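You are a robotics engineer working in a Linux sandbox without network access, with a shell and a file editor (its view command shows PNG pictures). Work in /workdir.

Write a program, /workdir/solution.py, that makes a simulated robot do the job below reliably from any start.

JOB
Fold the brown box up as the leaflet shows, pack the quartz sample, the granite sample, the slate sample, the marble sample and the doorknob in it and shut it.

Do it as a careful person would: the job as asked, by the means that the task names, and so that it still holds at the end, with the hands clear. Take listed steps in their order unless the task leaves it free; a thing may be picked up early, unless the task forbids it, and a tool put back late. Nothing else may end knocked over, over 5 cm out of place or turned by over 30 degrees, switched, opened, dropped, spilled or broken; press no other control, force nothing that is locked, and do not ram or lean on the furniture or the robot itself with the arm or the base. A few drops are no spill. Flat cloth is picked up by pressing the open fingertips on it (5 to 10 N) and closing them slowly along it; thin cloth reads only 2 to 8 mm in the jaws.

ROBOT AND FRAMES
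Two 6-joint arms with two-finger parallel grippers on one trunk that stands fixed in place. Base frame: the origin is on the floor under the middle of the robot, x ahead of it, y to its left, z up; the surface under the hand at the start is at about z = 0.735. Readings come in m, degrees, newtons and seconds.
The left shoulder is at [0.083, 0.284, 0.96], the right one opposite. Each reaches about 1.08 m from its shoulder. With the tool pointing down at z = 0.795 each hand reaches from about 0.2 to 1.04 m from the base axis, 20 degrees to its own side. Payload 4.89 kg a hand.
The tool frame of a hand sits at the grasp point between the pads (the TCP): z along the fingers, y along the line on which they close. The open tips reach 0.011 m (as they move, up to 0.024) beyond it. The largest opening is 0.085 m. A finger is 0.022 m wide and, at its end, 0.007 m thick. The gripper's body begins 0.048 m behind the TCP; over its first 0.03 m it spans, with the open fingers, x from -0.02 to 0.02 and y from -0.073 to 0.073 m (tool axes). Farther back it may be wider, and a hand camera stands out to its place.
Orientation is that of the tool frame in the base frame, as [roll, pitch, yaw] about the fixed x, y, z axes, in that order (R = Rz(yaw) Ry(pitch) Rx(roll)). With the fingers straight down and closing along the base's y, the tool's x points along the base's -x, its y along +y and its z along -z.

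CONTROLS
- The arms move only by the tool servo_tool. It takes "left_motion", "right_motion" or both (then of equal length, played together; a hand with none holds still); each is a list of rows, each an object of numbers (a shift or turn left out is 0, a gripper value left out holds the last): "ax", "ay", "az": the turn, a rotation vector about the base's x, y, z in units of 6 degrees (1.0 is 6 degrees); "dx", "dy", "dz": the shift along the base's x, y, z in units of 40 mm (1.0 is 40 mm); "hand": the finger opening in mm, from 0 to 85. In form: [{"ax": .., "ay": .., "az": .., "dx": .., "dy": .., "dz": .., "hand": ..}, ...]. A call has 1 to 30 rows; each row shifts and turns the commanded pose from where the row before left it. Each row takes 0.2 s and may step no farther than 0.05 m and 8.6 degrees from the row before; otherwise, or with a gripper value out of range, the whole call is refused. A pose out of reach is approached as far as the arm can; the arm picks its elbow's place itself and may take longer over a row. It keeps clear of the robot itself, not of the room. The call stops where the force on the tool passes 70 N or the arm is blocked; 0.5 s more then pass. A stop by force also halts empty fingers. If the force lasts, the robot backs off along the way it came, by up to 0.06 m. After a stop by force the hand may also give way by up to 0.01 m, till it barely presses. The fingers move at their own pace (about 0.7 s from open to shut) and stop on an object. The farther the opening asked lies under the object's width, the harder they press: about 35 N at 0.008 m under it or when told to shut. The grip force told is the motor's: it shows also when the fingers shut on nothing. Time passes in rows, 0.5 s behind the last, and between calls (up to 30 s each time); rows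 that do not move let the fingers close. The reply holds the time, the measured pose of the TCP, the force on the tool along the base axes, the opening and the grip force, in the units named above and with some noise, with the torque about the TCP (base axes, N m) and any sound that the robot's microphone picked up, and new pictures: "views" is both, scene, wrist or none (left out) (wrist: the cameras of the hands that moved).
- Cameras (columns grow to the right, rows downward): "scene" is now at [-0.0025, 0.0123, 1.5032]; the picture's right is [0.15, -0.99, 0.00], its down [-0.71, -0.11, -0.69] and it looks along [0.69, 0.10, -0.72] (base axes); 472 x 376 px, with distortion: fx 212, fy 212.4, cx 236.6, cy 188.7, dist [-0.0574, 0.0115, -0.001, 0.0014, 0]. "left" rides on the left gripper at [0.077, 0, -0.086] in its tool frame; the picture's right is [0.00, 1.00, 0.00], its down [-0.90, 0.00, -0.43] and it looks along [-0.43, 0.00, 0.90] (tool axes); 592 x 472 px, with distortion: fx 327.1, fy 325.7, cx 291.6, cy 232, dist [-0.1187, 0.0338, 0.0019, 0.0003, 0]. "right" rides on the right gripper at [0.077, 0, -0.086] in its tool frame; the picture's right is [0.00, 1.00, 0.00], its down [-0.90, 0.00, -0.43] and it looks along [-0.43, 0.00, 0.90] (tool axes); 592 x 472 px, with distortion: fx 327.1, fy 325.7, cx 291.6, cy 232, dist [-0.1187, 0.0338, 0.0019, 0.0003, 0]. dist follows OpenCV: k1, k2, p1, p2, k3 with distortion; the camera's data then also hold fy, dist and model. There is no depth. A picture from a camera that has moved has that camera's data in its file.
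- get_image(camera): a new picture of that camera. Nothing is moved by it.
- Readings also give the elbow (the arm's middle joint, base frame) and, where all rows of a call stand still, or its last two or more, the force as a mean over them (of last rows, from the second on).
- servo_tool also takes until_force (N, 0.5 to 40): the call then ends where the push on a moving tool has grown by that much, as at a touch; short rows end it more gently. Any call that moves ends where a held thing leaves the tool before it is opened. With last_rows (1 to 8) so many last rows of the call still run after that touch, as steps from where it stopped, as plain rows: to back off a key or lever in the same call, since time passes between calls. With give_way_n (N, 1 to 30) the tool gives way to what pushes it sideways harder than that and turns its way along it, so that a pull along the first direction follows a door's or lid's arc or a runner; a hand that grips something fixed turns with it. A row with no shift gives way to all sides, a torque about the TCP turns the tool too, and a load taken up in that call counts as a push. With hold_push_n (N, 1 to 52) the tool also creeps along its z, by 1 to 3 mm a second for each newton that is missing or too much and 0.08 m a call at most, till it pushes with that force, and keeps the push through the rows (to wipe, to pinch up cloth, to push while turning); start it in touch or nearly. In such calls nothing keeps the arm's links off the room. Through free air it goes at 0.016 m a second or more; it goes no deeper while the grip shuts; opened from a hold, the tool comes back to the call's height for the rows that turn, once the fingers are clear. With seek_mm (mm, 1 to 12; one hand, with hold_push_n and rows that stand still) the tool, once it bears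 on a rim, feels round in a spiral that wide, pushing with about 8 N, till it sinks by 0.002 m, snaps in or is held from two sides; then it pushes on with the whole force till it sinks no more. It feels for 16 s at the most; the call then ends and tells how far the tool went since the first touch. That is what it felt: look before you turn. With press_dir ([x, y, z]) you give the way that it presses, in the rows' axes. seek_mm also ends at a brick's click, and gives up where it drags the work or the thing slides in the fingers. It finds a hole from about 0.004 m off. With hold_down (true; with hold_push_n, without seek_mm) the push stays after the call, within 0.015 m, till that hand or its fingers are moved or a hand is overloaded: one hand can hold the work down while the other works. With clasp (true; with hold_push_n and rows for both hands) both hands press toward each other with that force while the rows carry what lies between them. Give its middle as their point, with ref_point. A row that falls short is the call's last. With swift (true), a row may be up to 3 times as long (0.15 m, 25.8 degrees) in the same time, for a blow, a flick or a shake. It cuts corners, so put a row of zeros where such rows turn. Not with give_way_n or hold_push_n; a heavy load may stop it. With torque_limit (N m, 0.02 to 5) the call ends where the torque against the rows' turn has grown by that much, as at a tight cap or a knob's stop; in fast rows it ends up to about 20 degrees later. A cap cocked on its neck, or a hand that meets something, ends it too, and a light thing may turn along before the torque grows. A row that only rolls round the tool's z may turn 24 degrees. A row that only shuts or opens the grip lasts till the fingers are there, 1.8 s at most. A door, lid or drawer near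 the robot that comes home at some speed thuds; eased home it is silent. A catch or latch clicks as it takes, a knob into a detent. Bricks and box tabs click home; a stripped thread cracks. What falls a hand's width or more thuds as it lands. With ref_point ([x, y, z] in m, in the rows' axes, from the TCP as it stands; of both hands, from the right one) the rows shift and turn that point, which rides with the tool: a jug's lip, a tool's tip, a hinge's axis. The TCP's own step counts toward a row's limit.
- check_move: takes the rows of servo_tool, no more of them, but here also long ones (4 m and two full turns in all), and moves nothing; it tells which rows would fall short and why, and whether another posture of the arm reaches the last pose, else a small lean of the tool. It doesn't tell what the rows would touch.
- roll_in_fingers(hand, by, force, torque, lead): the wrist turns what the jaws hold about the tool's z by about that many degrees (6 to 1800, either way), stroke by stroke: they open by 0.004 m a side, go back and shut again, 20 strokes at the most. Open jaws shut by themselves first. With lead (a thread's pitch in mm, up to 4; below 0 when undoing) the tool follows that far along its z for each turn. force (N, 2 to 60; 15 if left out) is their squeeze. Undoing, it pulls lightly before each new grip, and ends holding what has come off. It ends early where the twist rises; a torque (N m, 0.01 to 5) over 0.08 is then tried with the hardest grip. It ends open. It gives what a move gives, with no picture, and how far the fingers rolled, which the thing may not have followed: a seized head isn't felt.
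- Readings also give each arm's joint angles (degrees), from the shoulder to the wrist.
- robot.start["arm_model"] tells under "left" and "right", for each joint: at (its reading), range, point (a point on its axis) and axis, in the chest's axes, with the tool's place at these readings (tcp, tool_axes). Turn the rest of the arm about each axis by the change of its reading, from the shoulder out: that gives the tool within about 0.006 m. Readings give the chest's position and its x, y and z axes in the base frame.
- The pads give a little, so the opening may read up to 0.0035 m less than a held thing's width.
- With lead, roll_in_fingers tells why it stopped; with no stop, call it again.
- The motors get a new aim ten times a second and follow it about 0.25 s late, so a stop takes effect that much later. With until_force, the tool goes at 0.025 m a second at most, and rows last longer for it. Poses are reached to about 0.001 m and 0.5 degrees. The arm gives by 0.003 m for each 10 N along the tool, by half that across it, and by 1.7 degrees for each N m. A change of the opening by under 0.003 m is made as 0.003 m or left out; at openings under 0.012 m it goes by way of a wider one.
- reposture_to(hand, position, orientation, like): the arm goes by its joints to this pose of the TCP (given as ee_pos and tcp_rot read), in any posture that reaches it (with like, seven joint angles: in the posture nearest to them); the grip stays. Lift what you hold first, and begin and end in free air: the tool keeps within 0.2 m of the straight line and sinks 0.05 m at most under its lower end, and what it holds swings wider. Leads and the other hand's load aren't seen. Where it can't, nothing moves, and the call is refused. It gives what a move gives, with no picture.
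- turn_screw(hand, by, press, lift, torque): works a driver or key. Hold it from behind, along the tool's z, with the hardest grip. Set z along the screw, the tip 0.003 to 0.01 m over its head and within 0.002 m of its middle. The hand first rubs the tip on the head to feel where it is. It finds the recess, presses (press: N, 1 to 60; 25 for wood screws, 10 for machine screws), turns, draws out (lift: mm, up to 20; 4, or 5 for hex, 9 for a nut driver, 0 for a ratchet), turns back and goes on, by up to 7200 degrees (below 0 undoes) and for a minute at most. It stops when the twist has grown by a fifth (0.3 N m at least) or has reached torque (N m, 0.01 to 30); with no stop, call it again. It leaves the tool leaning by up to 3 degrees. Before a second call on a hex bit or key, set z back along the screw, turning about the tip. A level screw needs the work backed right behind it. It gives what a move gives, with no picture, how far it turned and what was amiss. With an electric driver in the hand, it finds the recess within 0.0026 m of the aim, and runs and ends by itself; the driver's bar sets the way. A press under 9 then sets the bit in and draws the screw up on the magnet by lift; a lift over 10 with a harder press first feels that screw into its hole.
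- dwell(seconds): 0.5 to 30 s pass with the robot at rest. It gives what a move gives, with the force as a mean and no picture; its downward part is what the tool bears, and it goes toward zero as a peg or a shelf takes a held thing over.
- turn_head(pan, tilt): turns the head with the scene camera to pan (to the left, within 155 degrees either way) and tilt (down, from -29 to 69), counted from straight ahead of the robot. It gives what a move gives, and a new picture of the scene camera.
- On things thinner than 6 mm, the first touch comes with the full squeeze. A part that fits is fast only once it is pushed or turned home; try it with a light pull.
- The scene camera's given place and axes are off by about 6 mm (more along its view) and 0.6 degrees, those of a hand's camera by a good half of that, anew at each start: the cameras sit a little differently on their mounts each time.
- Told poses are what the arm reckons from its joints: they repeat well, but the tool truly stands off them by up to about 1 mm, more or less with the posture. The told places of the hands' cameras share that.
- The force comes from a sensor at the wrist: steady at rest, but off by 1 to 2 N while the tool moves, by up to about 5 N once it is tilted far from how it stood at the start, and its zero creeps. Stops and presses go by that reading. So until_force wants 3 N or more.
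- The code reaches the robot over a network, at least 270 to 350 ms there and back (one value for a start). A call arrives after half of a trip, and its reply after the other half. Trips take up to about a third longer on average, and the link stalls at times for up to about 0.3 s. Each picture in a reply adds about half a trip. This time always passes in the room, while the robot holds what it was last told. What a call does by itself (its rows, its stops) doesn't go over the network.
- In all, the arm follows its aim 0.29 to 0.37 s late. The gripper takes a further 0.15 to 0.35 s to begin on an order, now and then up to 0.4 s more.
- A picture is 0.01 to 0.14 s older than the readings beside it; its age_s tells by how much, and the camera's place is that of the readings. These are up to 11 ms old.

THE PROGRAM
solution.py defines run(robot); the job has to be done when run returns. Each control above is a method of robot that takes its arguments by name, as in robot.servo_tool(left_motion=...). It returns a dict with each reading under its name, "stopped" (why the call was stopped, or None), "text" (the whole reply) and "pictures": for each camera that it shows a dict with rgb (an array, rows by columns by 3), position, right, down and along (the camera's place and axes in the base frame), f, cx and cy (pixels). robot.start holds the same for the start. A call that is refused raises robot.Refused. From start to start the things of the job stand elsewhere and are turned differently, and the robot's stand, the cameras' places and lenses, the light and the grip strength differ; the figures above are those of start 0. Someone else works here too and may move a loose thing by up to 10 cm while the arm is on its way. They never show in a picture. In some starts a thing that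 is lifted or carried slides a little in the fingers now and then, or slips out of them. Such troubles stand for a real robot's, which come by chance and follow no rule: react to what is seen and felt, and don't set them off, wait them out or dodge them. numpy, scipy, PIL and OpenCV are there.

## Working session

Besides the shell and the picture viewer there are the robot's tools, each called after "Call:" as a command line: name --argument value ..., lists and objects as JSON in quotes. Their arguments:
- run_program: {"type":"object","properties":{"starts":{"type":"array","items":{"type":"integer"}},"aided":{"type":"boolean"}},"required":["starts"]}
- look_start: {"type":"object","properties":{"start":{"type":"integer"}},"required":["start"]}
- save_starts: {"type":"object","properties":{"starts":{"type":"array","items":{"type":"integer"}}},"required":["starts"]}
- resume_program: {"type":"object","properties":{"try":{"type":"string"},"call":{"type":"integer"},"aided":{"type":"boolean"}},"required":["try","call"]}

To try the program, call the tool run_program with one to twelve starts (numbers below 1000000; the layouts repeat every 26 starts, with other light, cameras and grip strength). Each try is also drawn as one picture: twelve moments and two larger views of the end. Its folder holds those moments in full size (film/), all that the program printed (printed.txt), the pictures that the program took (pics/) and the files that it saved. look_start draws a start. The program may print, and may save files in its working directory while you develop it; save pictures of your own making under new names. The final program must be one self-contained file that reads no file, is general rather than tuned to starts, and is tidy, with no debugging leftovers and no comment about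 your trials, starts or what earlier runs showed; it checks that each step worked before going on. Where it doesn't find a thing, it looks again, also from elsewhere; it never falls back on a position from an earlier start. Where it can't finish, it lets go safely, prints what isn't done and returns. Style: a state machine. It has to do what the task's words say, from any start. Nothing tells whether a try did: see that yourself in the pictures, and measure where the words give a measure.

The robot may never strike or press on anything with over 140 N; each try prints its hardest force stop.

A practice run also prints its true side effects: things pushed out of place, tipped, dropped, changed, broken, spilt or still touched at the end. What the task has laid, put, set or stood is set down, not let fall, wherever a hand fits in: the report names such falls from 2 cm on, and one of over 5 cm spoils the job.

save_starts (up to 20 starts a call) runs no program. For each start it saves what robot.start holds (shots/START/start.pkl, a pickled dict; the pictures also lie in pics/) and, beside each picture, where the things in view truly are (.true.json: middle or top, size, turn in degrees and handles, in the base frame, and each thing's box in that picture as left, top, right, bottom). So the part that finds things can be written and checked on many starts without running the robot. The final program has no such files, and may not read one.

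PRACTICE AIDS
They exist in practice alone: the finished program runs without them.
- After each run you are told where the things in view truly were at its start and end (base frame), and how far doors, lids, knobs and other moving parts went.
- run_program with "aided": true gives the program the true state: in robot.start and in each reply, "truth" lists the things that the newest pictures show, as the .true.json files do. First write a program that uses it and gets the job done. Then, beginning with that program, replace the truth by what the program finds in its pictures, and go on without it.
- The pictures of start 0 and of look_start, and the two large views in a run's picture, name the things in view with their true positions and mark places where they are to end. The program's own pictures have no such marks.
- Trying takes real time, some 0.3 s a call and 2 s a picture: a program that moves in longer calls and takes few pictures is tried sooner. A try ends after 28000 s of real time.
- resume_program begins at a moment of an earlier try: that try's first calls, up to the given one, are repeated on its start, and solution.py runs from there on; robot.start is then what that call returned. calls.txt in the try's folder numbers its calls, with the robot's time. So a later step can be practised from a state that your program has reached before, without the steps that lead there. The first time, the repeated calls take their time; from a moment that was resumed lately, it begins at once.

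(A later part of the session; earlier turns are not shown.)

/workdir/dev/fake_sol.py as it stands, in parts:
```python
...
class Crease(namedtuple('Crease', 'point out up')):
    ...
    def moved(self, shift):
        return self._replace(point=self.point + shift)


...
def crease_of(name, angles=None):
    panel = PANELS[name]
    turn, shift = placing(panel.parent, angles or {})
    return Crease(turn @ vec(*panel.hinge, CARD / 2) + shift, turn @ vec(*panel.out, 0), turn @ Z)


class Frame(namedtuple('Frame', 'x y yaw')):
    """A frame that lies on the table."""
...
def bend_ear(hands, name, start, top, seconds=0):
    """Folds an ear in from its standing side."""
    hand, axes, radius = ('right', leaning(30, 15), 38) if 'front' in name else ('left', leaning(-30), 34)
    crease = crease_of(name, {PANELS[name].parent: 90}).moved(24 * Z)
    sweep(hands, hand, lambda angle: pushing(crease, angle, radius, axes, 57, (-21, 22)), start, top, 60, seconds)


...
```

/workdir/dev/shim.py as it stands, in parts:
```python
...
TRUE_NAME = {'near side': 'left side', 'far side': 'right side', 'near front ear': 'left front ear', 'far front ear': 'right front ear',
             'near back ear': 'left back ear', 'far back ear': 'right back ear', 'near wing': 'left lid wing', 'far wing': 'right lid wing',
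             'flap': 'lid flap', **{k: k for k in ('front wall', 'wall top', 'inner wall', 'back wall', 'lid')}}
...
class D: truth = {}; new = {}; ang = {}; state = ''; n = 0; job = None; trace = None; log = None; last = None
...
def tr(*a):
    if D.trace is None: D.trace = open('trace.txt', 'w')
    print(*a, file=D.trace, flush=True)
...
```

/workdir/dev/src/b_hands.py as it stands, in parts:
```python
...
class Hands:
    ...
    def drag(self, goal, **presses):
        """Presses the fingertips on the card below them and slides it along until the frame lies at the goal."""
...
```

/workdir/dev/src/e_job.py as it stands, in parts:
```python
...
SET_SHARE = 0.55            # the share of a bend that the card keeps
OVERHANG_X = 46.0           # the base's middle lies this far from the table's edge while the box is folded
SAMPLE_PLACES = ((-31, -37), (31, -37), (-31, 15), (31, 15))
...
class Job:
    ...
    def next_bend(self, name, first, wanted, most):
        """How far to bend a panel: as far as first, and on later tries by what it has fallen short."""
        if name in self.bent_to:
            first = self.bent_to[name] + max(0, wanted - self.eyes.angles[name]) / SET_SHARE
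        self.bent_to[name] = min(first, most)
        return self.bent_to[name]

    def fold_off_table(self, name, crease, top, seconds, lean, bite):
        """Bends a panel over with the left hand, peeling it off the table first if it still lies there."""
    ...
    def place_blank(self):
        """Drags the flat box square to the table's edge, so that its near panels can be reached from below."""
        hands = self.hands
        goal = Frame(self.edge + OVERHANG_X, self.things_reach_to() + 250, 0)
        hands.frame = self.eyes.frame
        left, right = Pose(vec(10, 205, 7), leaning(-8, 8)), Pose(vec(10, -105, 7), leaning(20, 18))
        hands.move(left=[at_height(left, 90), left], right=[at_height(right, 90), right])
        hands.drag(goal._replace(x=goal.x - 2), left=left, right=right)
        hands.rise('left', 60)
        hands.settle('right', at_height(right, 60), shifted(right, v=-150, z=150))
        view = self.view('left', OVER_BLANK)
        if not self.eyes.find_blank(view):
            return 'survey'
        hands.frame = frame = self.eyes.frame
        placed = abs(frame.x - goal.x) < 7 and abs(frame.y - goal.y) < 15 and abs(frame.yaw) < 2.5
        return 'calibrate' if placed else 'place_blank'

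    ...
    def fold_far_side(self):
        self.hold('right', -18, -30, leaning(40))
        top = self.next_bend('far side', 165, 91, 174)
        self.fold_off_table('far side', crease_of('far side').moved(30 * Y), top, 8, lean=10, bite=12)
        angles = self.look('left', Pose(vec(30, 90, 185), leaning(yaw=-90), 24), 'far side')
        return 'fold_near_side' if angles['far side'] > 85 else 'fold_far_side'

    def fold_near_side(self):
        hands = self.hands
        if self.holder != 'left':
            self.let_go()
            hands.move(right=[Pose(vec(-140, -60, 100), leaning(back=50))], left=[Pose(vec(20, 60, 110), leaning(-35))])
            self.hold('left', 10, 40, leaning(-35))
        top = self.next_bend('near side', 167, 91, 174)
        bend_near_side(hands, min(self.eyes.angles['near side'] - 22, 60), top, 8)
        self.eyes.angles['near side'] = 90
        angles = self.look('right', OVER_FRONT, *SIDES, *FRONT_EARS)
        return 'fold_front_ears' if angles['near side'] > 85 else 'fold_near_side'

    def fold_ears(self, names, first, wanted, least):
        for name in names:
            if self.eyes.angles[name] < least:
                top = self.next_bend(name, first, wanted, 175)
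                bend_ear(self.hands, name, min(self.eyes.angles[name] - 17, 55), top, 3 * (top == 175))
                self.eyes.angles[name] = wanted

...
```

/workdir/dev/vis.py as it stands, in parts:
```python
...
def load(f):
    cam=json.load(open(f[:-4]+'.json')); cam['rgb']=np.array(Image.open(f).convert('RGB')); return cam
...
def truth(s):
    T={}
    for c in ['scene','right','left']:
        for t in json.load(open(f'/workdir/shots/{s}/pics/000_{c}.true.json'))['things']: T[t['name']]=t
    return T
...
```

```bash
cd /workdir && cat dev/shim.py dev/build.py dev/tr.sh dev/vis.py; nproc; free -g
```

```text
# ================= DEV SHIM (never in the final program) =================
import pickle, io, copy, time
from PIL import Image
TRUE_NAME = {'near side': 'left side', 'far side': 'right side', 'near front ear': 'left front ear', 'far front ear': 'right front ear',
             'near back ear': 'left back ear', 'far back ear': 'right back ear', 'near wing': 'left lid wing', 'far wing': 'right lid wing',
             'flap': 'lid flap', **{k: k for k in ('front wall', 'wall top', 'inner wall', 'back wall', 'lid')}}
SHORT = dict(zip(TRUE_NAME, 'ns fs nfe ffe nbe fbe nw fw fl F T I B lid'.split()))
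PIVOT = {'back wall': (0, 81.6), 'front wall': (0, -81.6), 'near side': (-76.5, 0), 'far side': (76.5, 0), 'lid': (0, 129.7), 'flap': (0, 282.8),
         'near wing': (-72, 206.4), 'far wing': (72, 206.4)}
class D: truth = {}; new = {}; ang = {}; state = ''; n = 0; job = None; trace = None; log = None; last = None
def note(reply):
    if 'truth' in reply:
        D.new = {t['name']: t for t in reply['truth']}; D.truth.update(D.new)
        for k, v in TRUE_NAME.items():
            if 'brown box ' + v in D.new: D.ang[k] = D.new['brown box ' + v]['now']
def true_frame(lid_only=False):
    A, B = [], []
    for k, p in PIVOT.items():
        t = D.new.get('brown box ' + TRUE_NAME[k])
        on_lid = k in ('lid', 'flap', 'near wing', 'far wing')
        if t is None or (lid_only and not on_lid and k != 'back wall'): continue
        if not lid_only and on_lid and (abs(D.ang.get('back wall', 0)) > 2 or abs(D.ang.get('lid', 0)) > 2): continue
        A.append(p); B.append(np.array(t['pivot'][:2]) * 1000)
    if not lid_only and 'brown box' in D.new: A.append((0, 0)); B.append(np.array(D.new['brown box']['centre'][:2]) * 1000)
    if len(A) < 2: return None
    A, B = np.array(A, float), np.array(B); a, b = A - A.mean(0), B - B.mean(0)
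    yaw = np.degrees(np.arctan2((a[:, 0] * b[:, 1] - a[:, 1] * b[:, 0]).sum(), (a * b).sum()))
    c = B.mean(0) - turned(Z, yaw)[:2, :2] @ A.mean(0)
    return Frame(c[0], c[1], yaw)
def angs(names=None): return ' '.join(f"{SHORT[k]}={D.new['brown box ' + v]['now']:.0f}" for k, v in TRUE_NAME.items() if 'brown box ' + v in D.new and (k in names if names else abs(D.new['brown box ' + v]['now']) > 3))
def tr(*a):
    if D.trace is None: D.trace = open('trace.txt', 'w')
    print(*a, file=D.trace, flush=True)
def rec(kind, views, **k):
    if FAKE: return
    if D.log is None: D.log = open('log.pkl', 'wb')
    pickle.dump(dict(kind=kind, state=D.state, n=D.n, views=[v.raw for v in views], truth=D.new, all_truth=dict(D.truth), ang=dict(D.ang), **k), D.log); D.log.flush()
_call = Hands.call
def call(self, control, **a):
    r = _call(self, control, **a); D.n += 1; note(r); D.last = r
    extra = [l.replace('the held thing left the tool; the commanded pose is now the measured one','LEFT')[:200] for l in r['text'].split('\n') if l and not l.startswith(('clock', 'left_', 'right_', 'chest', 'head', 'truth', 'pictures', 'left joints', 'right joints'))]
    hs = [h for h in HANDS if h + '_motion' in a]; f = true_frame()
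    with np.printoptions(suppress=True, precision=1):
        tr(f"#{D.n} t{r['clock']:.0f} {D.state} {control[:5]}", *[f"{h[0].upper()}{self.frame.from_base(self.tcp(h)[0] + finger_reach(self.opening(h)) * self.tcp(h)[1][:, 2])} f{self.force(h)} w{self.opening(h):.1f}" for h in hs],
           '|', angs(), '' if f is None else f"b{self.frame.from_base(vec(f.x, f.y, TABLE_Z))[:2]} {f.yaw - self.frame.yaw:.1f}", *extra)
    return r
Hands.call = call
def picture(self, hand):
    r = self.robot.get_image(camera=hand); D.n += 1; note(r); D.pic = r['pictures'][hand]
    tr(f'#{D.n} picture {hand} |', angs())
    return D.pic
Hands.picture = picture
_view = View.__init__
def view_init(self, hands, hand):
    _view(self, hands, hand); r = hands.reply
    if FAKE: return
    p = dict(D.pic); b = io.BytesIO(); Image.fromarray(p['rgb']).save(b, 'PNG', compress_level=1); p['rgb'] = b.getvalue()
    self.raw = dict(hand=hand, picture=p, reply={k: v for k, v in r.items() if k not in ('pictures', 'truth', 'text', 'arm_model')}, truth=D.new)
View.__init__ = view_init
RealEyes = Eyes
class TruthEyes(RealEyes):
    def find_blank(self, view):
        f = true_frame()
        if f: self.frame = f
        return bool(f)
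    def table_edge(self, view):
        b = D.truth.get('blue swatch board')
        key = tuple(round(v, 3) for v in START_BOX[:2])
        return min(EDGES, key=lambda e: np.hypot(e[0] - key[0], e[1] - key[1]))[2]
    def calibrate(self, views):
        self.frame = true_frame(); return True
    def track(self, view, names, lid_only=False):
        f = true_frame(lid_only)
        if f: self.frame = f
        self.angles.update({k: D.new['brown box ' + TRUE_NAME[k]]['now'] for k in names if 'brown box ' + TRUE_NAME[k] in D.new})
        return True
    def things(self, view):
        return {k: Thing(np.array(D.new[k]['centre']) * 1000, D.new[k]['yaw'] + 90 * (D.new[k]['size'][0] < D.new[k]['size'][1])) for k in THINGS if k in D.new}
Base = TruthEyes if USE_TRUTH else RealEyes
class Eyes(Base):
    def _do(self, kind, views, *a):
        pre = dict(frame=self.frame and tuple(self.frame), angles=dict(self.angles), extra=copy.deepcopy(getattr(self, 'mounts', None))); t0 = time.process_time()
        out = getattr(Base, kind)(self, *a)
        rec(kind, views, pre=pre, args=a[1:], frame=self.frame and tuple(self.frame), angles=dict(self.angles), true_frame=(lambda f: f and tuple(f))(true_frame(kind == 'track' and len(a) > 2 and a[2])),
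            out={k: (v.centre, v.yaw) for k, v in out.items()} if kind == 'things' else out)
        with np.printoptions(suppress=True, precision=1):
            tr('   EYES', kind, {k: (v.centre, round(v.yaw)) for k, v in out.items()} if kind == 'things' else out, self.frame and np.array(self.frame),
               {SHORT[k]: round(self.angles[k]) for k in a[1]} if kind == 'track' else '', f'cpu {time.process_time() - t0:.1f}')
        return out
    def find_blank(self, v): return self._do('find_blank', [v], v)
    def table_edge(self, v): return self._do('table_edge', [v], v)
    def calibrate(self, vs): return self._do('calibrate', vs, vs)
    def track(self, v, names, lid_only=False): return self._do('track', [v], v, names, lid_only)
    def things(self, v, *a): return self._do('things', [v], v, *a)
class Stop(BaseException): pass
def wrap(name):
    f = getattr(Job, name)
    def g(self):
        D.state = name; n0 = D.n
        if name == STOP_AT: raise Stop
        if not FAKE:
            tr(f'== {name} n={D.n} SNAP', repr(dict(state=name, holder=self.holder, edge=self.edge, frame=tuple(map(float, self.hands.frame)), angles={k: round(float(v), 1) for k, v in self.eyes.angles.items()}, packed=self.packed,
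               things={k: (list(map(float, v.centre)), float(v.yaw)) for k, v in self.things.items()}, bent_to={k: float(v) for k, v in self.bent_to.items()}, visits=dict(self.visits), told={k: float(v) for k, v in self.hands.told_opening.items()},
               mounts={k: list(map(float, v)) for k, v in getattr(self.eyes, 'mounts', {}).items()})))
        nxt = f(self)
        if nxt == name and name != 'pack' or VERBOSE: print(f"#{D.n} {name}->{nxt} t{self.hands.reply['clock']:.0f}", angs())
        return nxt
    setattr(Job, name, g)
for _n in Job.STEPS: wrap(_n)
def run(robot):
    global START_BOX
    note(robot.start); START_BOX = D.truth['brown box']['centre'] if 'brown box' in D.truth else None
    job = D.job = Job(robot); state = 'survey'
    if SNAP:
        state = SNAP['state']; D.n = SNAP.get('n', 0); job.holder = SNAP['holder']; job.edge = SNAP['edge']; job.hands.frame = job.eyes.frame = Frame(*SNAP['frame']); job.eyes.angles.update(SNAP['angles'])
        job.packed = SNAP['packed']; job.things = {k: Thing(np.array(v[0]), v[1]) for k, v in SNAP['things'].items()}; job.bent_to = SNAP['bent_to']; job.visits.update(SNAP['visits']); job.visits[state] -= 1
        job.hands.told_opening.update(SNAP['told'])
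        if SNAP.get('mounts'): job.eyes.mounts = {k: np.array(v) for k, v in SNAP['mounts'].items()}
    job.STEPS = {k: k for k in Job.STEPS}
    try: job.run(state)
    except Stop: pass
    print('END', f"t{job.hands.reply['clock']:.0f}", f'n{D.n}', angs(), {k: v for k, v in job.visits.items() if v > (6 if k == 'pack' else 1)})
"""build.py [final] [truth=0/1] [stop=state] [verbose=1] [snap=RUN:n] [out=path]"""
import sys,glob,json,re,ast
o=dict(a.split('=',1) if '=' in a else (a,'1') for a in sys.argv[1:])
src=''.join(open(f).read() for f in sorted(glob.glob('/workdir/dev/src/*.py')))
if 'final' not in o:
    snap=None
    if 'snap' in o:
        r,n=o['snap'].split(':')
        for l in open(glob.glob(f'/workdir/runs/{r}*/trace.txt')[0]):
            if l.startswith('==') and f' n={n} ' in l: snap=eval(l.split('SNAP',1)[1]); snap['n']=int(n)
        assert snap
    E=json.load(open('/workdir/dev/edges.json'))
    src+=f"\n\nFAKE={int(o.get('fake',0))}; USE_TRUTH={int(o.get('truth',0))}; STOP_AT={o.get('stop')!r}; VERBOSE={int(o.get('verbose',0))}; SNAP={snap!r}; EDGES={E!r}\n"+open('/workdir/dev/shim.py').read()
    if 'extra' in o: src+='\n'+open(o['extra']).read()
open(o.get('out','/workdir/solution.py'),'w').write(src)
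#!/bin/bash
# tr.sh RUN from to  : trace lines of calls from..to
grep -v "SNAP" /workdir/runs/$1*/trace.txt | awk -v a=$2 -v b=$3 '/^#/{n=substr($1,2)+0} n>=a&&n<=b' | sed 's/ servo / /; s/array//g; s/  */ /g; s/\[ /[/g' | cut -c1-${4:-170}
import json,pickle,numpy as np,cv2
from PIL import Image
def proj(cam,P):
    P=np.asarray(P,float); d=P-np.asarray(cam['position'])
    z=d@np.asarray(cam['along']); z=np.where(z>1e-3,z,np.nan)
    x=d@np.asarray(cam['right'])/z; y=d@np.asarray(cam['down'])/z
    k1,k2,p1,p2,k3=cam['dist']; r2=x*x+y*y; g=1+r2*(k1+r2*(k2+r2*k3))
    xd=x*g+2*p1*x*y+p2*(r2+2*x*x); yd=y*g+p1*(r2+2*y*y)+2*p2*x*y
    return np.stack([cam['cx']+cam['f']*xd,cam['cy']+cam['fy']*yd],-1)
def load(f):
    cam=json.load(open(f[:-4]+'.json')); cam['rgb']=np.array(Image.open(f).convert('RGB')); return cam
def rect(cam,c,yaw,ur,vr,res,z):
    # rows: u, cols: v
    u=np.arange(ur[0],ur[1],res); v=np.arange(vr[0],vr[1],res)
    U,V=np.meshgrid(u,v,indexing='ij'); co,si=np.cos(yaw),np.sin(yaw)
    P=np.stack([c[0]+co*U-si*V,c[1]+si*U+co*V,np.full_like(U,z)],-1)
    m=np.nan_to_num(proj(cam,P),nan=-9).astype(np.float32)
    return cv2.remap(cam['rgb'],m[...,0],m[...,1],cv2.INTER_CUBIC)
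def truth(s):
    T={}
    for c in ['scene','right','left']:
        for t in json.load(open(f'/workdir/shots/{s}/pics/000_{c}.true.json'))['things']: T[t['name']]=t
    return T
def boxpose(T):
    c=np.array(T['brown box']['centre']); ys=[]
    for k in ['lid flap','lid','inner wall','back wall','front wall','wall top']:
        if 'brown box '+k in T:
            d=np.array(T['brown box '+k]['centre'])-c
            if d[1]<0: d=-d
            ys.append((np.arctan2(-d[0],d[1]),np.hypot(d[0],d[1])**2))
    return c,sum(a*w for a,w in ys)/sum(w for a,w in ys)
2
               total        used        free      shared  buff/cache   available
Mem:               3           0           3           0           0           3
Swap:              0           0           0
```

```bash
cd /workdir && python3 - <<'E'
import sys; sys.path.insert(0,'dev')
from vis import *
ims=[]
for s in (5,6,10,17,22,24):
    im=np.array(Image.open(f'shots/{s}/pics/000_left.png').convert('RGB'))
    cv2.putText(im,str(s),(10,30),0,1,(255,0,0),2); ims.append(im)
Image.fromarray(np.vstack([np.hstack(ims[:3]),np.hstack(ims[3:])])).save('dev/t.png')
for s in (5,6,10,17,22,24):
    T=truth(s); print(s,[(k,v['centre'],v['size'],v.get('yaw')) for k,v in T.items() if 'brown box ' not in k and 'sample' not in k and 'knob' not in k])
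E
ls runs/028_start5 runs/028_start5/film; cat runs/028_start5/printed.txt | head; cat runs/028_start24/printed.txt | head
```

```text
5 [('brown box', [0.794, 0.19, 0.738], [0.153, 0.163, 0.003], -8.0), ('blue swatch board', [0.8, -0.107, 0.739], [0.12, 0.23, 0.008], -90.0)]
6 [('brown box', [0.751, 0.173, 0.738], [0.153, 0.163, 0.003], -10.0), ('blue swatch board', [0.747, -0.111, 0.739], [0.12, 0.23, 0.008], -92.0)]
10 [('brown box', [0.869, 0.236, 0.738], [0.153, 0.163, 0.003], -5.0), ('blue swatch board', [0.85, -0.057, 0.739], [0.12, 0.23, 0.008], -90.0)]
17 [('brown box', [0.777, 0.189, 0.738], [0.153, 0.163, 0.003], -19.0), ('blue swatch board', [0.795, -0.122, 0.739], [0.12, 0.23, 0.008], -86.0)]
22 [('brown box', [0.815, 0.239, 0.738], [0.153, 0.163, 0.003], -11.0)]
24 [('brown box', [0.698, 0.205, 0.737], [0.153, 0.163, 0.003], -31.0), ('blue swatch board', [0.721, -0.126, 0.739], [0.12, 0.23, 0.008], -82.0)]
runs/028_start5:
calls.txt
film
film.png
log.pkl
pics
printed.txt
solution.py
trace.txt

runs/028_start5/film:
00_0s.png
01_7s.png
02_19s.png
03_25s.png
04_31s.png
05_44s.png
06_50s.png
07_63s.png
08_69s.png
09_77s.png
10_91s.png
11_91s.png
#3 survey->place_blank t3 
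#9 place_blank->calibrate t18 fbe=4
#18 calibrate->fold_far_side t35 fbe=4
#40 fold_far_side->fold_near_side t91 fs=88 ffe=-30
END t91 n40 fs=88 ffe=-30 {}
#3 survey->place_blank t3 
#9 place_blank->place_blank t18 
Could not slide the flat box to the edge of the table: the left hand fell short by 6 mm
Could not slide the flat box to the edge of the table: the left hand fell short by 6 mm
#25 place_blank->place_blank t51 
Not done: slide the flat box to the edge of the table; measure the flat box closely; fold the far side up; fold the near side up; fold the front ears in; square the sides; raise the front wall; roll the inner wall in and lock it; slide the box over to the things; fold the back ears in; raise the back wall; lay the lid back; fold the wings in; fold the flap in; let go of the lid; pack the samples and the doorknob; swing the lid over; shut the lid; slide the box back from the edge.
END t54 n27  {'place_blank': 5}
```

View /workdir/dev/t.png

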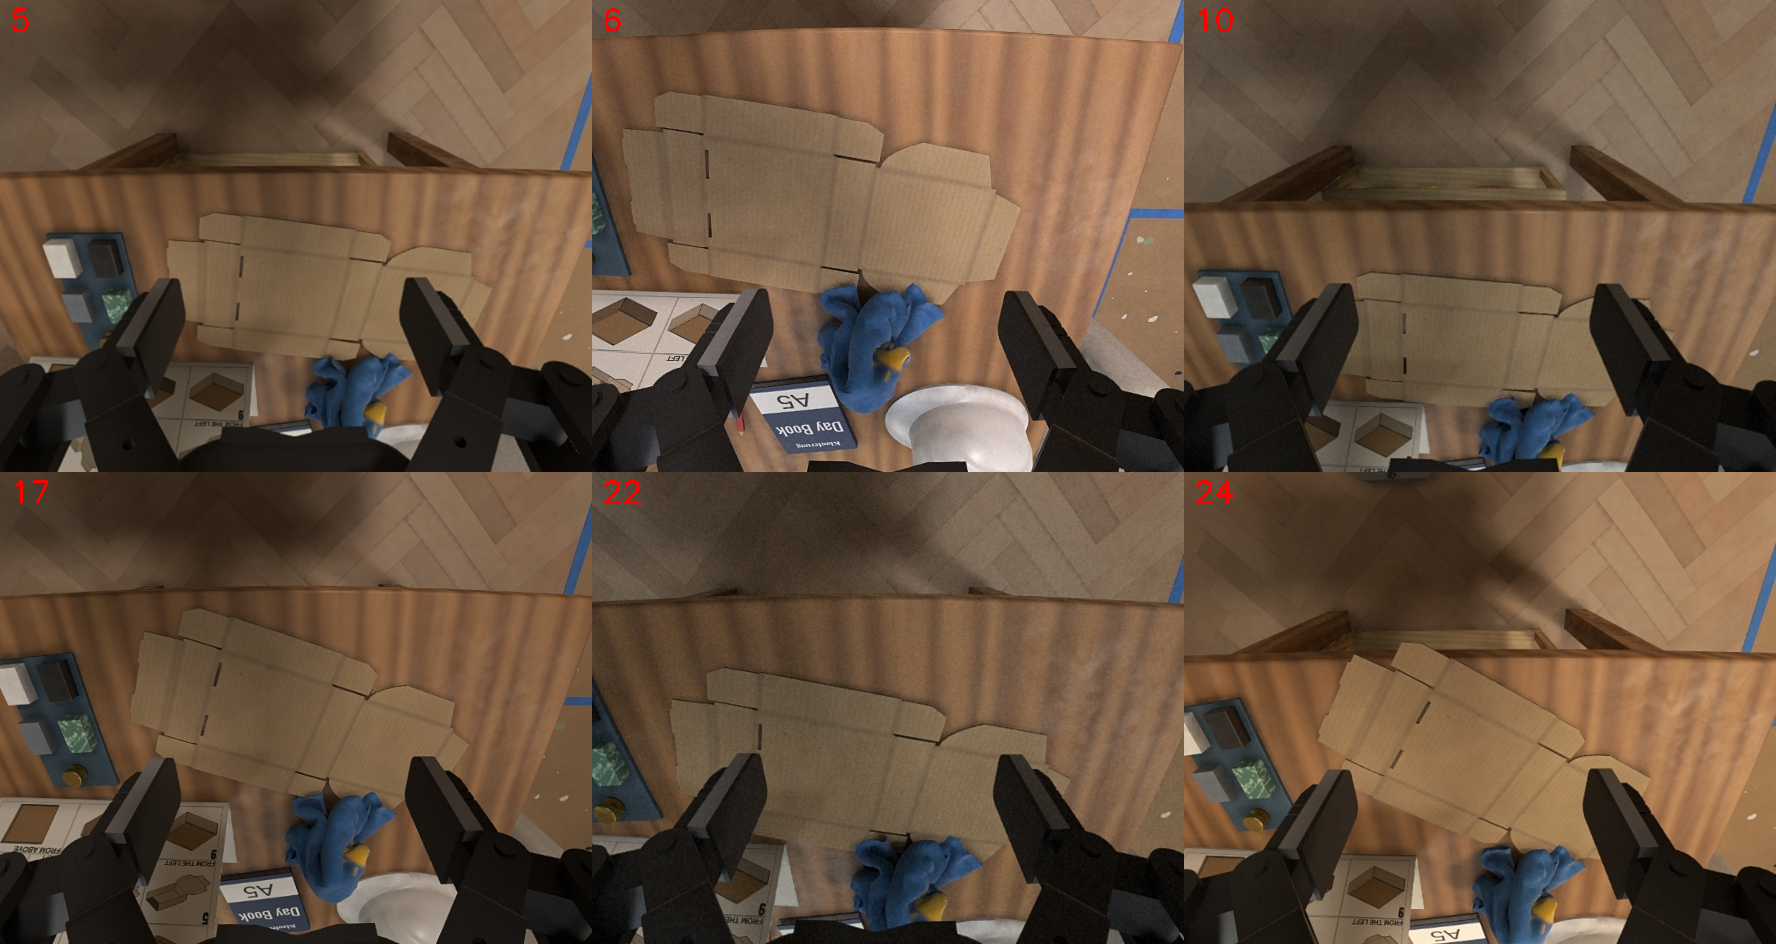

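```bash
cd /workdir && python3 - <<'E'
import re
p='dev/src/e_job.py'; s=open(p).read()
s=s.replace("""        self.fold_off_table('far side', crease_of('far side').moved(30 * Y), top, 8, lean=10, bite=12)
""","""        self.fold_off_table('far side', crease_of('far side').moved(30 * Y), top, 8, lean=10, bite=12)
        self.eyes.angles.update({'far front ear': EAR_BENT_BACK, 'far back ear': EAR_BENT_BACK})
""")
s=s.replace("""        self.eyes.angles['near side'] = 90
""","""        self.eyes.angles.update({'near side': 90, 'near front ear': EAR_BENT_BACK, 'near back ear': EAR_BENT_BACK})
""")
s=s.replace("""OVERHANG_X = 46.0 ""","""EAR_BENT_BACK = -28         # bending a side over bends its ears back against the end walls
OVERHANG_X = 46.0 """)
s=s.replace("""                top = self.next_bend(name, first, wanted, 175)
                bend_ear(self.hands, name, min(self.eyes.angles[name] - 17, 55), top, 3 * (top == 175))
""","""                start = min(self.eyes.angles[name] - 17, 55 if name in self.bent_to else EAR_BENT_BACK - 17)
                top = self.next_bend(name, first, wanted, 175)
                bend_ear(self.hands, name, start, top, 3 * (top == 175))
""")
s=s.replace("""        hands.drag(goal._replace(x=goal.x - 2), left=left, right=right)
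""","""        hands.drag(Frame(*(goal + 0.1 * np.subtract(goal, hands.frame) * (1, 1, 0))), left=left, right=right)
""")
open(p,'w').write(s)
p='dev/shim.py'; s=open(p).read()
s=s.replace("""        self.angles.update({k: D.new['brown box ' + TRUE_NAME[k]]['now'] for k in names if 'brown box ' + TRUE_NAME[k] in D.new})
""","""        self.angles.update({k: D.new['brown box ' + TRUE_NAME[k]]['now'] for k in names if 'brown box ' + TRUE_NAME[k] in D.new})
        tr('   MISSING', [k for k in names if 'brown box ' + TRUE_NAME[k] not in D.new])
""")
open(p,'w').write(s)
E
cat dev/edges.json; grep -n "near front ear\|nfe" runs/029_start3/trace.txt | grep -v SNAP | head -5 | cut -c1-250; python3 - <<'E'
import pickle
f=open('/workdir/runs/029_start3/log.pkl','rb')
while True:
    try: r=pickle.load(f)
    except EOFError: break
    print(r['kind'],r['state'],r['n'],[k.replace('brown box','b') for k in r['truth']])
E
```

```text
[[0.674, 0.248, 550.0], [0.756, 0.144, 600.0], [0.729, 0.227, 600.0], [0.744, 0.085, 600.0], [0.68, 0.141, 550.0], [0.794, 0.19, 600.0], [0.751, 0.173, 550.0], [0.711, 0.074, 600.0], [0.785, 0.161, 600.0], [0.772, 0.068, 600.0], [0.869, 0.236, 650.0], [0.783, 0.152, 650.0], [0.737, 0.175, 550.0], [0.831, 0.189, 650.0], [0.827, 0.178, 700.0], [0.793, 0.068, 650.0], [0.775, 0.124, 650.0], [0.777, 0.189, 600.0], [0.815, 0.201, 650.0], [0.776, 0.3, 650.0], [0.786, 0.23, 650.0], [0.855, 0.173, 700.0], [0.815, 0.239, 600.0], [0.797, 0.237, 650.0], [0.698, 0.205, 550.0], [0.818, 0.257, 650.0]]58:#45 t104 fold_near_side servo R[-54.3 -39.   17.9] f[-8.  -3.6 15.4] w0.0 | ns=147 fs=88 nfe=-28 nbe=-28 fbe=-31 b[ 2.4 -0. ] 0.0
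59:#46 t112 fold_near_side dwell | ns=153 fs=88 nfe=-54 nbe=-54 fbe=-31 b[ 2.4 -0. ] 0.0
60:#47 t116 fold_near_side servo R[-104.7  -39.7   77. ] f[ 3.1 -3.9 -0.4] w0.0 | ns=91 fs=88 nfe=-28 nbe=-28 fbe=-31 b[ 2.4 -0. ] 0.0
63:   EYES track True [649.3  68.6   0.6] {'ns': 91, 'fs': 88, 'nfe': 0, 'ffe': -31} cpu 0.0
65:#50 t121 fold_front_ears servo R[-106.5 -113.4   39.1] f[-20.1 -13.5  39.7] w0.0 | ns=66 fs=88 nfe=-10 nbe=-28 fbe=-31 b[0.5 0.2] 0.2
find_blank survey 1 ['b', 'quartz sample', 'b inside', 'granite sample', 'slate sample', 'marble sample', 'doorknob', 'b left side', 'b left back ear', 'b left front ear', 'blue swatch board', 'b back wall', 'b front wall', 'b left lid wing', 'b wall top', 'b inner wall']
table_edge survey 1 ['b', 'quartz sample', 'b inside', 'granite sample', 'slate sample', 'marble sample', 'doorknob', 'b left side', 'b left back ear', 'b left front ear', 'blue swatch board', 'b back wall', 'b front wall', 'b left lid wing', 'b wall top', 'b inner wall']
things survey 3 ['b', 'quartz sample', 'b inside', 'granite sample', 'slate sample', 'marble sample', 'doorknob', 'blue swatch board', 'b left side', 'b inner wall', 'b left back ear', 'sample box leaflet', 'b wall top', 'b left front ear', 'b front wall', 'b right front ear']
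find_blank place_blank 9 ['b', 'quartz sample', 'b inside', 'granite sample', 'slate sample', 'marble sample', 'doorknob', 'b inner wall', 'blue swatch board', 'b wall top', 'b front wall', 'b left front ear', 'b right front ear', 'b back wall', 'b left back ear', 'b left side']
find_blank place_blank 15 ['b', 'quartz sample', 'b inside', 'granite sample', 'slate sample', 'marble sample', 'doorknob', 'b inner wall', 'blue swatch board', 'b wall top', 'b front wall', 'b left front ear', 'b right front ear', 'b back wall', 'b left back ear', 'b left side']
calibrate calibrate 24 ['b', 'quartz sample', 'b inside', 'granite sample', 'slate sample', 'marble sample', 'doorknob', 'b right lid wing', 'b lid', 'b right back ear', 'b front wall', 'b back wall', 'b lid flap', 'b wall top', 'b inner wall', 'b right front ear']
track fold_far_side 39 ['b', 'quartz sample', 'b inside', 'granite sample', 'slate sample', 'marble sample', 'doorknob', 'b front wall', 'b wall top', 'b left side', 'b left front ear', 'b right side', 'b inner wall', 'b right front ear', 'b back wall', 'b left back ear']
track fold_near_side 49 ['b', 'quartz sample', 'b inside', 'granite sample', 'slate sample', 'marble sample', 'doorknob', 'b back wall', 'b right side', 'b right back ear', 'b left side', 'b left back ear', 'b lid', 'b front wall', 'b right lid wing', 'b right front ear']
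track fold_front_ears 57 ['b', 'quartz sample', 'b inside', 'granite sample', 'slate sample', 'marble sample', 'doorknob', 'b back wall', 'b right side', 'b right back ear', 'b left side', 'b left back ear', 'b right front ear', 'b lid', 'b front wall', 'b right lid wing']
track fold_front_ears 63 ['b', 'quartz sample', 'b inside', 'granite sample', 'slate sample', 'marble sample', 'doorknob', 'b back wall', 'b right side', 'b right back ear', 'b left side', 'b left back ear', 'b right front ear', 'b lid', 'b front wall', 'b right lid wing']
track square_sides 68 ['b', 'quartz sample', 'b inside', 'granite sample', 'slate sample', 'marble sample', 'doorknob', 'b back wall', 'b right side', 'b right back ear', 'b left side', 'b left back ear', 'b right front ear', 'b lid', 'b front wall', 'b right lid wing']
track raise_front 73 ['b', 'quartz sample', 'b inside', 'granite sample', 'slate sample', 'marble sample', 'doorknob', 'b back wall', 'b right side', 'b right back ear', 'b left side', 'b left back ear', 'b right front ear', 'b lid', 'b front wall', 'b right lid wing']
track raise_front 78 ['b', 'quartz sample', 'b inside', 'granite sample', 'slate sample', 'marble sample', 'doorknob', 'b back wall', 'b right side', 'b right back ear', 'b left side', 'b left back ear', 'b right front ear', 'b lid', 'b front wall', 'b right lid wing']
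track raise_front 83 ['b', 'quartz sample', 'b inside', 'granite sample', 'slate sample', 'marble sample', 'doorknob', 'b back wall', 'b right side', 'b right back ear', 'b left side', 'b left back ear', 'b right front ear', 'b lid', 'b front wall', 'b right lid wing']
track raise_front 88 ['b', 'quartz sample', 'b inside', 'granite sample', 'slate sample', 'marble sample', 'doorknob', 'b back wall', 'b right side', 'b right back ear', 'b left side', 'b left back ear', 'b right front ear', 'b lid', 'b front wall', 'b right lid wing']
```

```bash
cd /workdir && python3 dev/build.py truth=1 && python3 dev/fake.py 3 2>&1 | tail -3; python3 dev/build.py truth=1
```

```text
The box is folded, packed and shut.
END t512 n247  {'place_blank': 2}
3 edge 600.0 y -182 calls 213 pics 30 BAD {} tight {}
```

Call:
run_program --starts '[3,18,21,12]' --aided true

```text
start 3: the program ran to its end; ended at 539 s after 240 calls; force stops 0; side effects: none; picture: runs/030_start3/film.png
truly, at the start (base frame, m): brown box middle [0.744, 0.085, 0.736], turned -2.0 degrees; quartz sample middle [0.689, -0.25, 0.753], turned -90.0 degrees; brown box inside top [0.744, 0.086, 0.738], turned -2.0 degrees; granite sample middle [0.69, -0.182, 0.753], turned -90.0 degrees; slate sample middle [0.775, -0.25, 0.753], turned -90.0 degrees; marble sample middle [0.776, -0.182, 0.753], turned -90.0 degrees; doorknob middle [0.851, -0.216, 0.754], turned -90.0 degrees; brown box left side middle [0.643, 0.088, 0.736], turned to -0.0 degrees (shut 90.0, open 0.0); brown box left back ear middle [0.646, 0.193, 0.736], turned to 0.0 degrees (shut 90.0, open 0.0); brown box left front ear middle [0.64, -0.019, 0.736], turned to -0.0 degrees (shut 90.0, open 0.0); blue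 swatch board middle [0.769, -0.216, 0.739], turned -90.0 degrees; brown box back wall middle [0.747, 0.191, 0.736], turned to -0.0 degrees (shut 90.0, open 0.0); brown box front wall middle [0.74, -0.021, 0.736], turned to -0.0 degrees (shut 90.0, open 0.0); brown box left lid wing middle [0.66, 0.297, 0.736], turned to 0.0 degrees (shut 90.0, open 0.0); brown box wall top middle [0.739, -0.048, 0.736], turned to -0.0 degrees (shut 90.0, open 0.0); brown box inner wall middle [0.739, -0.075, 0.736], turned to 0.0 degrees (shut 90.0, open 0.0)
truly, at the end (base frame, m): brown box middle [0.689, -0.027, 0.736], turned 0.0 degrees; brown box inside top [0.689, -0.025, 0.738], turned 0.0 degrees; slate sample middle [0.719, -0.012, 0.748], turned -90.0 degrees; marble sample middle [0.718, -0.065, 0.748], turned -90.0 degrees; doorknob middle [0.689, 0.029, 0.749], turned 0.0 degrees; brown box wall top middle [0.689, -0.105, 0.785], turned to 81.0 degrees (shut 90.0, open 0.0); brown box lid middle [0.689, -0.02, 0.783], turned to 93.3 degrees (shut 90.0, open 0.0); brown box lid flap middle [0.689, -0.097, 0.763], turned to 86.4 degrees (shut 90.0, open 0.0); brown box inner wall middle [0.689, -0.102, 0.762], turned to 98.0 degrees (shut 90.0, open 0.0); brown box front wall middle [0.689, -0.109, 0.761], turned to 89.5 degrees (shut 90.0, open 0.0); brown box right lid wing middle [0.758, -0.023, 0.765], turned to 98.0 degrees (shut 90.0, open 0.0); brown box right front ear middle [0.736, -0.106, 0.761], turned to 89.6 degrees (shut 90.0, open 0.0); brown box right side middle [0.766, -0.027, 0.761], turned to 89.8 degrees (shut 90.0, open 0.0); brown box left lid wing middle [0.62, -0.022, 0.765], turned to 98.3 degrees (shut 90.0, open 0.0); brown box left side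 middle [0.612, -0.026, 0.761], turned to 89.9 degrees (shut 90.0, open 0.0); brown box back wall middle [0.689, 0.056, 0.761], turned to 87.5 degrees (shut 90.0, open 0.0)
truly, parts that move: brown box left side turns from 90 (shut) to 0 (open) degrees: -0 at the start, -0 to 155.2 on the way, 89.9 at the end; brown box left back ear turns from 90 (shut) to 0 (open) degrees: 0 at the start, -60.7 to 172 on the way, 89.4 at the end; brown box left front ear turns from 90 (shut) to 0 (open) degrees: -0 at the start, -60.7 to 153.7 on the way, 89.6 at the end; brown box back wall turns from 90 (shut) to 0 (open) degrees: -0 at the start, -0 to 90.5 on the way, 87.5 at the end; brown box front wall turns from 90 (shut) to 0 (open) degrees: -0 at the start, -0 to 91 on the way, 89.5 at the end; brown box left lid wing turns from 90 (shut) to 0 (open) degrees: 0 at the start, 0 to 172 on the way, 98.3 at the end; brown box wall top turns from 90 (shut) to 0 (open) degrees: -0 at the start, -0 to 94.9 on the way, 81 at the end; brown box inner wall turns from 90 (shut) to 0 (open) degrees: 0 at the start, 0 to 109 on the way, 98 at the end
The box is folded, packed and shut.
END t539 n240 fs=90 nfe=90 ffe=90 fw=98 fl=86 F=90 T=81 I=98 lid=93 {}

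start 18: the program ran to its end; ended at 563 s after 256 calls; force stops 0; side effects: none; picture: runs/030_start18/film.png
truly, at the start (base frame, m): brown box middle [0.815, 0.201, 0.736], turned 32.0 degrees; quartz sample middle [0.742, -0.141, 0.753], turned -91.0 degrees; brown box inside top [0.814, 0.202, 0.738], turned 32.0 degrees; granite sample middle [0.742, -0.073, 0.753], turned -91.0 degrees; slate sample middle [0.828, -0.142, 0.753], turned -91.0 degrees; marble sample middle [0.828, -0.074, 0.753], turned -91.0 degrees; doorknob middle [0.904, -0.108, 0.754], turned -91.0 degrees; brown box left lid wing middle [0.627, 0.331, 0.736], turned to 0.0 degrees (shut 90.0, open 0.0); brown box left back ear middle [0.674, 0.237, 0.736], turned to 0.0 degrees (shut 90.0, open 0.0); blue swatch board middle [0.822, -0.107, 0.739], turned -91.0 degrees; brown box lid middle [0.706, 0.376, 0.736], turned to -0.0 degrees (shut 90.0, open 0.0); brown box back wall middle [0.759, 0.29, 0.736], turned to -0.0 degrees (shut 90.0, open 0.0); brown box lid flap middle [0.655, 0.457, 0.736], turned to 0.0 degrees (shut 90.0, open 0.0); brown box right lid wing middle [0.781, 0.426, 0.736], turned to 0.0 degrees (shut 90.0, open 0.0); brown box left side middle [0.729, 0.147, 0.736], turned to 0.0 degrees (shut 90.0, open 0.0); brown box right back ear middle [0.844, 0.343, 0.736], turned to 0.0 degrees (shut 90.0, open 0.0)
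truly, at the end (base frame, m): brown box middle [0.74, 0.08, 0.736], turned -1.0 degrees; brown box inside top [0.74, 0.082, 0.738], turned -1.0 degrees; slate sample middle [0.77, 0.093, 0.748], turned -91.0 degrees; marble sample middle [0.77, 0.039, 0.748], turned -91.0 degrees; doorknob middle [0.741, 0.134, 0.749], turned 0.0 degrees; brown box lid middle [0.74, 0.085, 0.784], turned to 90.8 degrees (shut 90.0, open 0.0); brown box wall top middle [0.739, 0.001, 0.785], turned to 80.6 degrees (shut 90.0, open 0.0); brown box lid flap middle [0.739, 0.009, 0.763], turned to 89.4 degrees (shut 90.0, open 0.0); brown box inner wall middle [0.739, 0.005, 0.762], turned to 98.5 degrees (shut 90.0, open 0.0); brown box right lid wing middle [0.81, 0.081, 0.765], turned to 97.7 degrees (shut 90.0, open 0.0); brown box front wall middle [0.739, -0.002, 0.761], turned to 89.5 degrees (shut 90.0, open 0.0); brown box right front ear middle [0.787, 0.001, 0.761], turned to 89.6 degrees (shut 90.0, open 0.0); brown box right side middle [0.817, 0.079, 0.761], turned to 89.4 degrees (shut 90.0, open 0.0); brown box left front ear middle [0.692, 0.002, 0.761], turned to 89.6 degrees (shut 90.0, open 0.0); brown box left lid wing middle [0.671, 0.083, 0.765], turned to 98.3 degrees (shut 90.0, open 0.0); brown box left side middle [0.663, 0.081, 0.761], turned to 89.2 degrees (shut 90.0, open 0.0)
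truly, parts that move: brown box left lid wing turns from 90 (shut) to 0 (open) degrees: 0 at the start, 0 to 172 on the way, 98.3 at the end; brown box left back ear turns from 90 (shut) to 0 (open) degrees: 0 at the start, -51.4 to 172 on the way, 89.6 at the end; brown box lid turns from 90 (shut) to 0 (open) degrees: -0 at the start, -0.9 to 90.8 on the way, 90.8 at the end; brown box back wall turns from 90 (shut) to 0 (open) degrees: -0 at the start, -0 to 90.5 on the way, 89.8 at the end; brown box lid flap turns from 90 (shut) to 0 (open) degrees: 0 at the start, 0 to 124 on the way, 89.4 at the end; brown box right lid wing turns from 90 (shut) to 0 (open) degrees: 0 at the start, 0 to 172 on the way, 97.7 at the end; brown box left side turns from 90 (shut) to 0 (open) degrees: 0 at the start, 0 to 152.5 on the way, 89.2 at the end; brown box right back ear turns from 90 (shut) to 0 (open) degrees: 0 at the start, -59.4 to 170.3 on the way, 90 at the end
#9 place_blank->place_blank t19 
#15 place_blank->place_blank t32 
Could not free_lid: the right hand fell short by 21 mm
The box is folded, packed and shut.
END t563 n256 fs=89 nfe=90 ffe=90 fw=98 fl=89 F=90 T=81 I=98 lid=91 {'place_blank': 3, 'free_lid': 2}

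start 21: the program ran to its end; ended at 564 s after 244 calls; force stops 0; side effects: none; picture: runs/030_start21/film.png
truly, at the start (base frame, m): brown box middle [0.855, 0.173, 0.736], turned 5.0 degrees; quartz sample middle [0.808, -0.163, 0.753], turned -84.0 degrees; brown box inside top [0.855, 0.175, 0.738], turned 5.0 degrees; granite sample middle [0.801, -0.096, 0.753], turned -84.0 degrees; slate sample middle [0.894, -0.154, 0.753], turned -84.0 degrees; marble sample middle [0.886, -0.086, 0.753], turned -84.0 degrees; doorknob middle [0.965, -0.111, 0.754], turned -84.0 degrees; brown box left lid wing middle [0.745, 0.373, 0.736], turned to 0.0 degrees (shut 90.0, open 0.0); brown box left back ear middle [0.745, 0.268, 0.736], turned to 0.0 degrees (shut 90.0, open 0.0); brown box lid middle [0.835, 0.378, 0.736], turned to 0.0 degrees (shut 90.0, open 0.0); brown box back wall middle [0.845, 0.278, 0.736], turned to -0.0 degrees (shut 90.0, open 0.0); brown box left side middle [0.754, 0.163, 0.736], turned to -0.0 degrees (shut 90.0, open 0.0); brown box lid flap middle [0.826, 0.474, 0.736], turned to 0.0 degrees (shut 90.0, open 0.0); blue swatch board middle [0.884, -0.12, 0.739], turned -84.0 degrees; brown box right lid wing middle [0.925, 0.39, 0.736], turned to 0.0 degrees (shut 90.0, open 0.0); brown box right back ear middle [0.945, 0.287, 0.736], turned to 0.0 degrees (shut 90.0, open 0.0)
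truly, at the end (base frame, m): brown box middle [0.789, 0.07, 0.736], turned 0.0 degrees; brown box inside top [0.789, 0.072, 0.738], turned 0.0 degrees; slate sample middle [0.819, 0.085, 0.748], turned -90.0 degrees; marble sample middle [0.819, 0.032, 0.748], turned -90.0 degrees; doorknob middle [0.789, 0.125, 0.749], turned 7.0 degrees; brown box wall top middle [0.789, -0.008, 0.785], turned to 81.5 degrees (shut 90.0, open 0.0); brown box lid middle [0.789, 0.076, 0.784], turned to 91.1 degrees (shut 90.0, open 0.0); brown box lid flap middle [0.789, -0.001, 0.764], turned to 88.9 degrees (shut 90.0, open 0.0); brown box inner wall middle [0.789, -0.004, 0.762], turned to 97.5 degrees (shut 90.0, open 0.0); brown box front wall middle [0.789, -0.011, 0.761], turned to 89.5 degrees (shut 90.0, open 0.0); brown box right lid wing middle [0.858, 0.073, 0.766], turned to 97.7 degrees (shut 90.0, open 0.0); brown box right side middle [0.865, 0.07, 0.761], turned to 90.3 degrees (shut 90.0, open 0.0); brown box left front ear middle [0.741, -0.008, 0.761], turned to 89.6 degrees (shut 90.0, open 0.0); brown box left lid wing middle [0.72, 0.073, 0.766], turned to 98.3 degrees (shut 90.0, open 0.0); brown box left side middle [0.712, 0.071, 0.761], turned to 89.2 degrees (shut 90.0, open 0.0); brown box back wall middle [0.789, 0.152, 0.761], turned to 89.2 degrees (shut 90.0, open 0.0)
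truly, parts that move: brown box left lid wing turns from 90 (shut) to 0 (open) degrees: 0 at the start, 0 to 172 on the way, 98.3 at the end; brown box left back ear turns from 90 (shut) to 0 (open) degrees: 0 at the start, -55.5 to 172 on the way, 89.5 at the end; brown box lid turns from 90 (shut) to 0 (open) degrees: 0 at the start, -0.9 to 91.1 on the way, 91.1 at the end; brown box back wall turns from 90 (shut) to 0 (open) degrees: -0 at the start, -0 to 90.5 on the way, 89.2 at the end; brown box left side turns from 90 (shut) to 0 (open) degrees: -0 at the start, -0 to 153.7 on the way, 89.2 at the end; brown box lid flap turns from 90 (shut) to 0 (open) degrees: 0 at the start, 0 to 122.9 on the way, 88.9 at the end; brown box right lid wing turns from 90 (shut) to 0 (open) degrees: 0 at the start, 0 to 172 on the way, 97.7 at the end; brown box right back ear turns from 90 (shut) to 0 (open) degrees: 0 at the start, -60.6 to 172 on the way, 90 at the end
Could not free_lid: the right hand fell short by 20 mm
The box is folded, packed and shut.
END t564 n244 fs=90 nfe=90 ffe=90 fw=98 fl=89 F=90 T=82 I=98 lid=91 {'free_lid': 2}

start 12: the program ran to its end; ended at 246 s after 88 calls; force stops 1, the hardest at 70 N; side effects: none; picture: runs/030_start12/film.png
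truly, at the start (base frame, m): brown box middle [0.737, 0.175, 0.736], turned 16.0 degrees; quartz sample middle [0.652, -0.204, 0.753], turned -83.0 degrees; brown box inside top [0.736, 0.176, 0.738], turned 16.0 degrees; granite sample middle [0.644, -0.136, 0.753], turned -83.0 degrees; slate sample middle [0.738, -0.194, 0.753], turned -83.0 degrees; marble sample middle [0.73, -0.127, 0.753], turned -83.0 degrees; doorknob middle [0.809, -0.152, 0.754], turned -83.0 degrees; brown box left side middle [0.64, 0.147, 0.736], turned to -0.0 degrees (shut 90.0, open 0.0); brown box left back ear middle [0.611, 0.249, 0.736], turned to 0.0 degrees (shut 90.0, open 0.0); brown box back wall middle [0.708, 0.276, 0.736], turned to -0.0 degrees (shut 90.0, open 0.0); brown box right side middle [0.833, 0.202, 0.736], turned to -0.0 degrees (shut 90.0, open 0.0); brown box right back ear middle [0.805, 0.303, 0.736], turned to 0.0 degrees (shut 90.0, open 0.0); brown box left lid wing middle [0.592, 0.351, 0.736], turned to 0.0 degrees (shut 90.0, open 0.0); brown box lid middle [0.68, 0.373, 0.736], turned to 0.0 degrees (shut 90.0, open 0.0); brown box front wall middle [0.765, 0.073, 0.736], turned to -0.0 degrees (shut 90.0, open 0.0); brown box left front ear middle [0.669, 0.044, 0.736], turned to -0.0 degrees (shut 90.0, open 0.0)
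truly, at the end (base frame, m): brown box middle [0.64, 0.181, 0.737], turned 47.0 degrees; quartz sample middle [0.652, -0.204, 0.753], turned -83.0 degrees; brown box inside top [0.639, 0.182, 0.738], turned 47.0 degrees; granite sample middle [0.644, -0.136, 0.753], turned -83.0 degrees; slate sample middle [0.738, -0.194, 0.753], turned -83.0 degrees; marble sample middle [0.73, -0.127, 0.753], turned -83.0 degrees; doorknob middle [0.809, -0.152, 0.754], turned -83.0 degrees; brown box left side middle [0.59, 0.127, 0.761], turned to 95.6 degrees (shut 90.0, open 0.0); brown box right side middle [0.694, 0.238, 0.761], turned to 85.2 degrees (shut 90.0, open 0.0); brown box left back ear middle [0.506, 0.18, 0.762], turned to -42.5 degrees (shut 90.0, open 0.0); brown box back wall middle [0.563, 0.253, 0.737], turned to 0.0 degrees (shut 90.0, open 0.0); brown box right back ear middle [0.632, 0.318, 0.759], turned to -37.2 degrees (shut 90.0, open 0.0); brown box left front ear middle [0.67, 0.055, 0.76], turned to 4.5 degrees (shut 90.0, open 0.0); brown box front wall middle [0.718, 0.109, 0.737], turned to 0.0 degrees (shut 90.0, open 0.0); brown box right front ear middle [0.78, 0.181, 0.759], turned to -36.5 degrees (shut 90.0, open 0.0); brown box wall top middle [0.738, 0.09, 0.737], turned to 0.8 degrees (shut 90.0, open 0.0)
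truly, parts that move: brown box left side turns from 90 (shut) to 0 (open) degrees: -0 at the start, -0 to 159.9 on the way, 95.6 at the end; brown box left back ear turns from 90 (shut) to 0 (open) degrees: 0 at the start, -75.5 to 0 on the way, -42.5 at the end; brown box back wall turns from 90 (shut) to 0 (open) degrees: -0 at the start, -0 to 0.3 on the way, 0 at the end; brown box right side turns from 90 (shut) to 0 (open) degrees: -0 at the start, -0 to 157.5 on the way, 85.2 at the end; brown box right back ear turns from 90 (shut) to 0 (open) degrees: 0 at the start, -68 to 0 on the way, -37.2 at the end; brown box left lid wing turns from 90 (shut) to 0 (open) degrees: 0 at the start, 0 to 0 on the way, 0 at the end; brown box lid turns from 90 (shut) to 0 (open) degrees: 0 at the start, -0.3 to 0 on the way, -0.3 at the end; brown box front wall turns from 90 (shut) to 0 (open) degrees: -0 at the start, -0 to 0.8 on the way, 0 at the end
#9 place_blank->place_blank t20 
#49 fold_near_side->fold_near_side t124 ns=85 fs=88 ffe=-37 nbe=-8 fbe=-37
#63 fold_front_ears->fold_front_ears t170 ns=96 fs=82 ffe=-37 nbe=-43 fbe=-37
Could not fold_front_ears: stopped in row 14 (left hand): the force on the tool passed its limit at 70 N (the readings are from after the stop); the commanded pose is now the measured one
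#76 fold_front_ears->fold_front_ears t210 ns=96 fs=85 nfe=4 ffe=-36 nbe=-42 fbe=-37
#86 fold_front_ears->fold_front_ears t241 ns=96 fs=85 nfe=4 ffe=-36 nbe=-42 fbe=-37
Not done: fold_front_ears; square_sides; raise_front; lock_front; shift_box; fold_back_ears; raise_back; hold_lid; fold_wings; fold_flap; free_lid; pack; swing_lid; shut_lid; slide_back.
END t245 n88 ns=96 fs=85 nfe=4 ffe=-36 nbe=-42 fbe=-37 {'place_blank': 2, 'fold_near_side': 2, 'fold_front_ears': 5}
```

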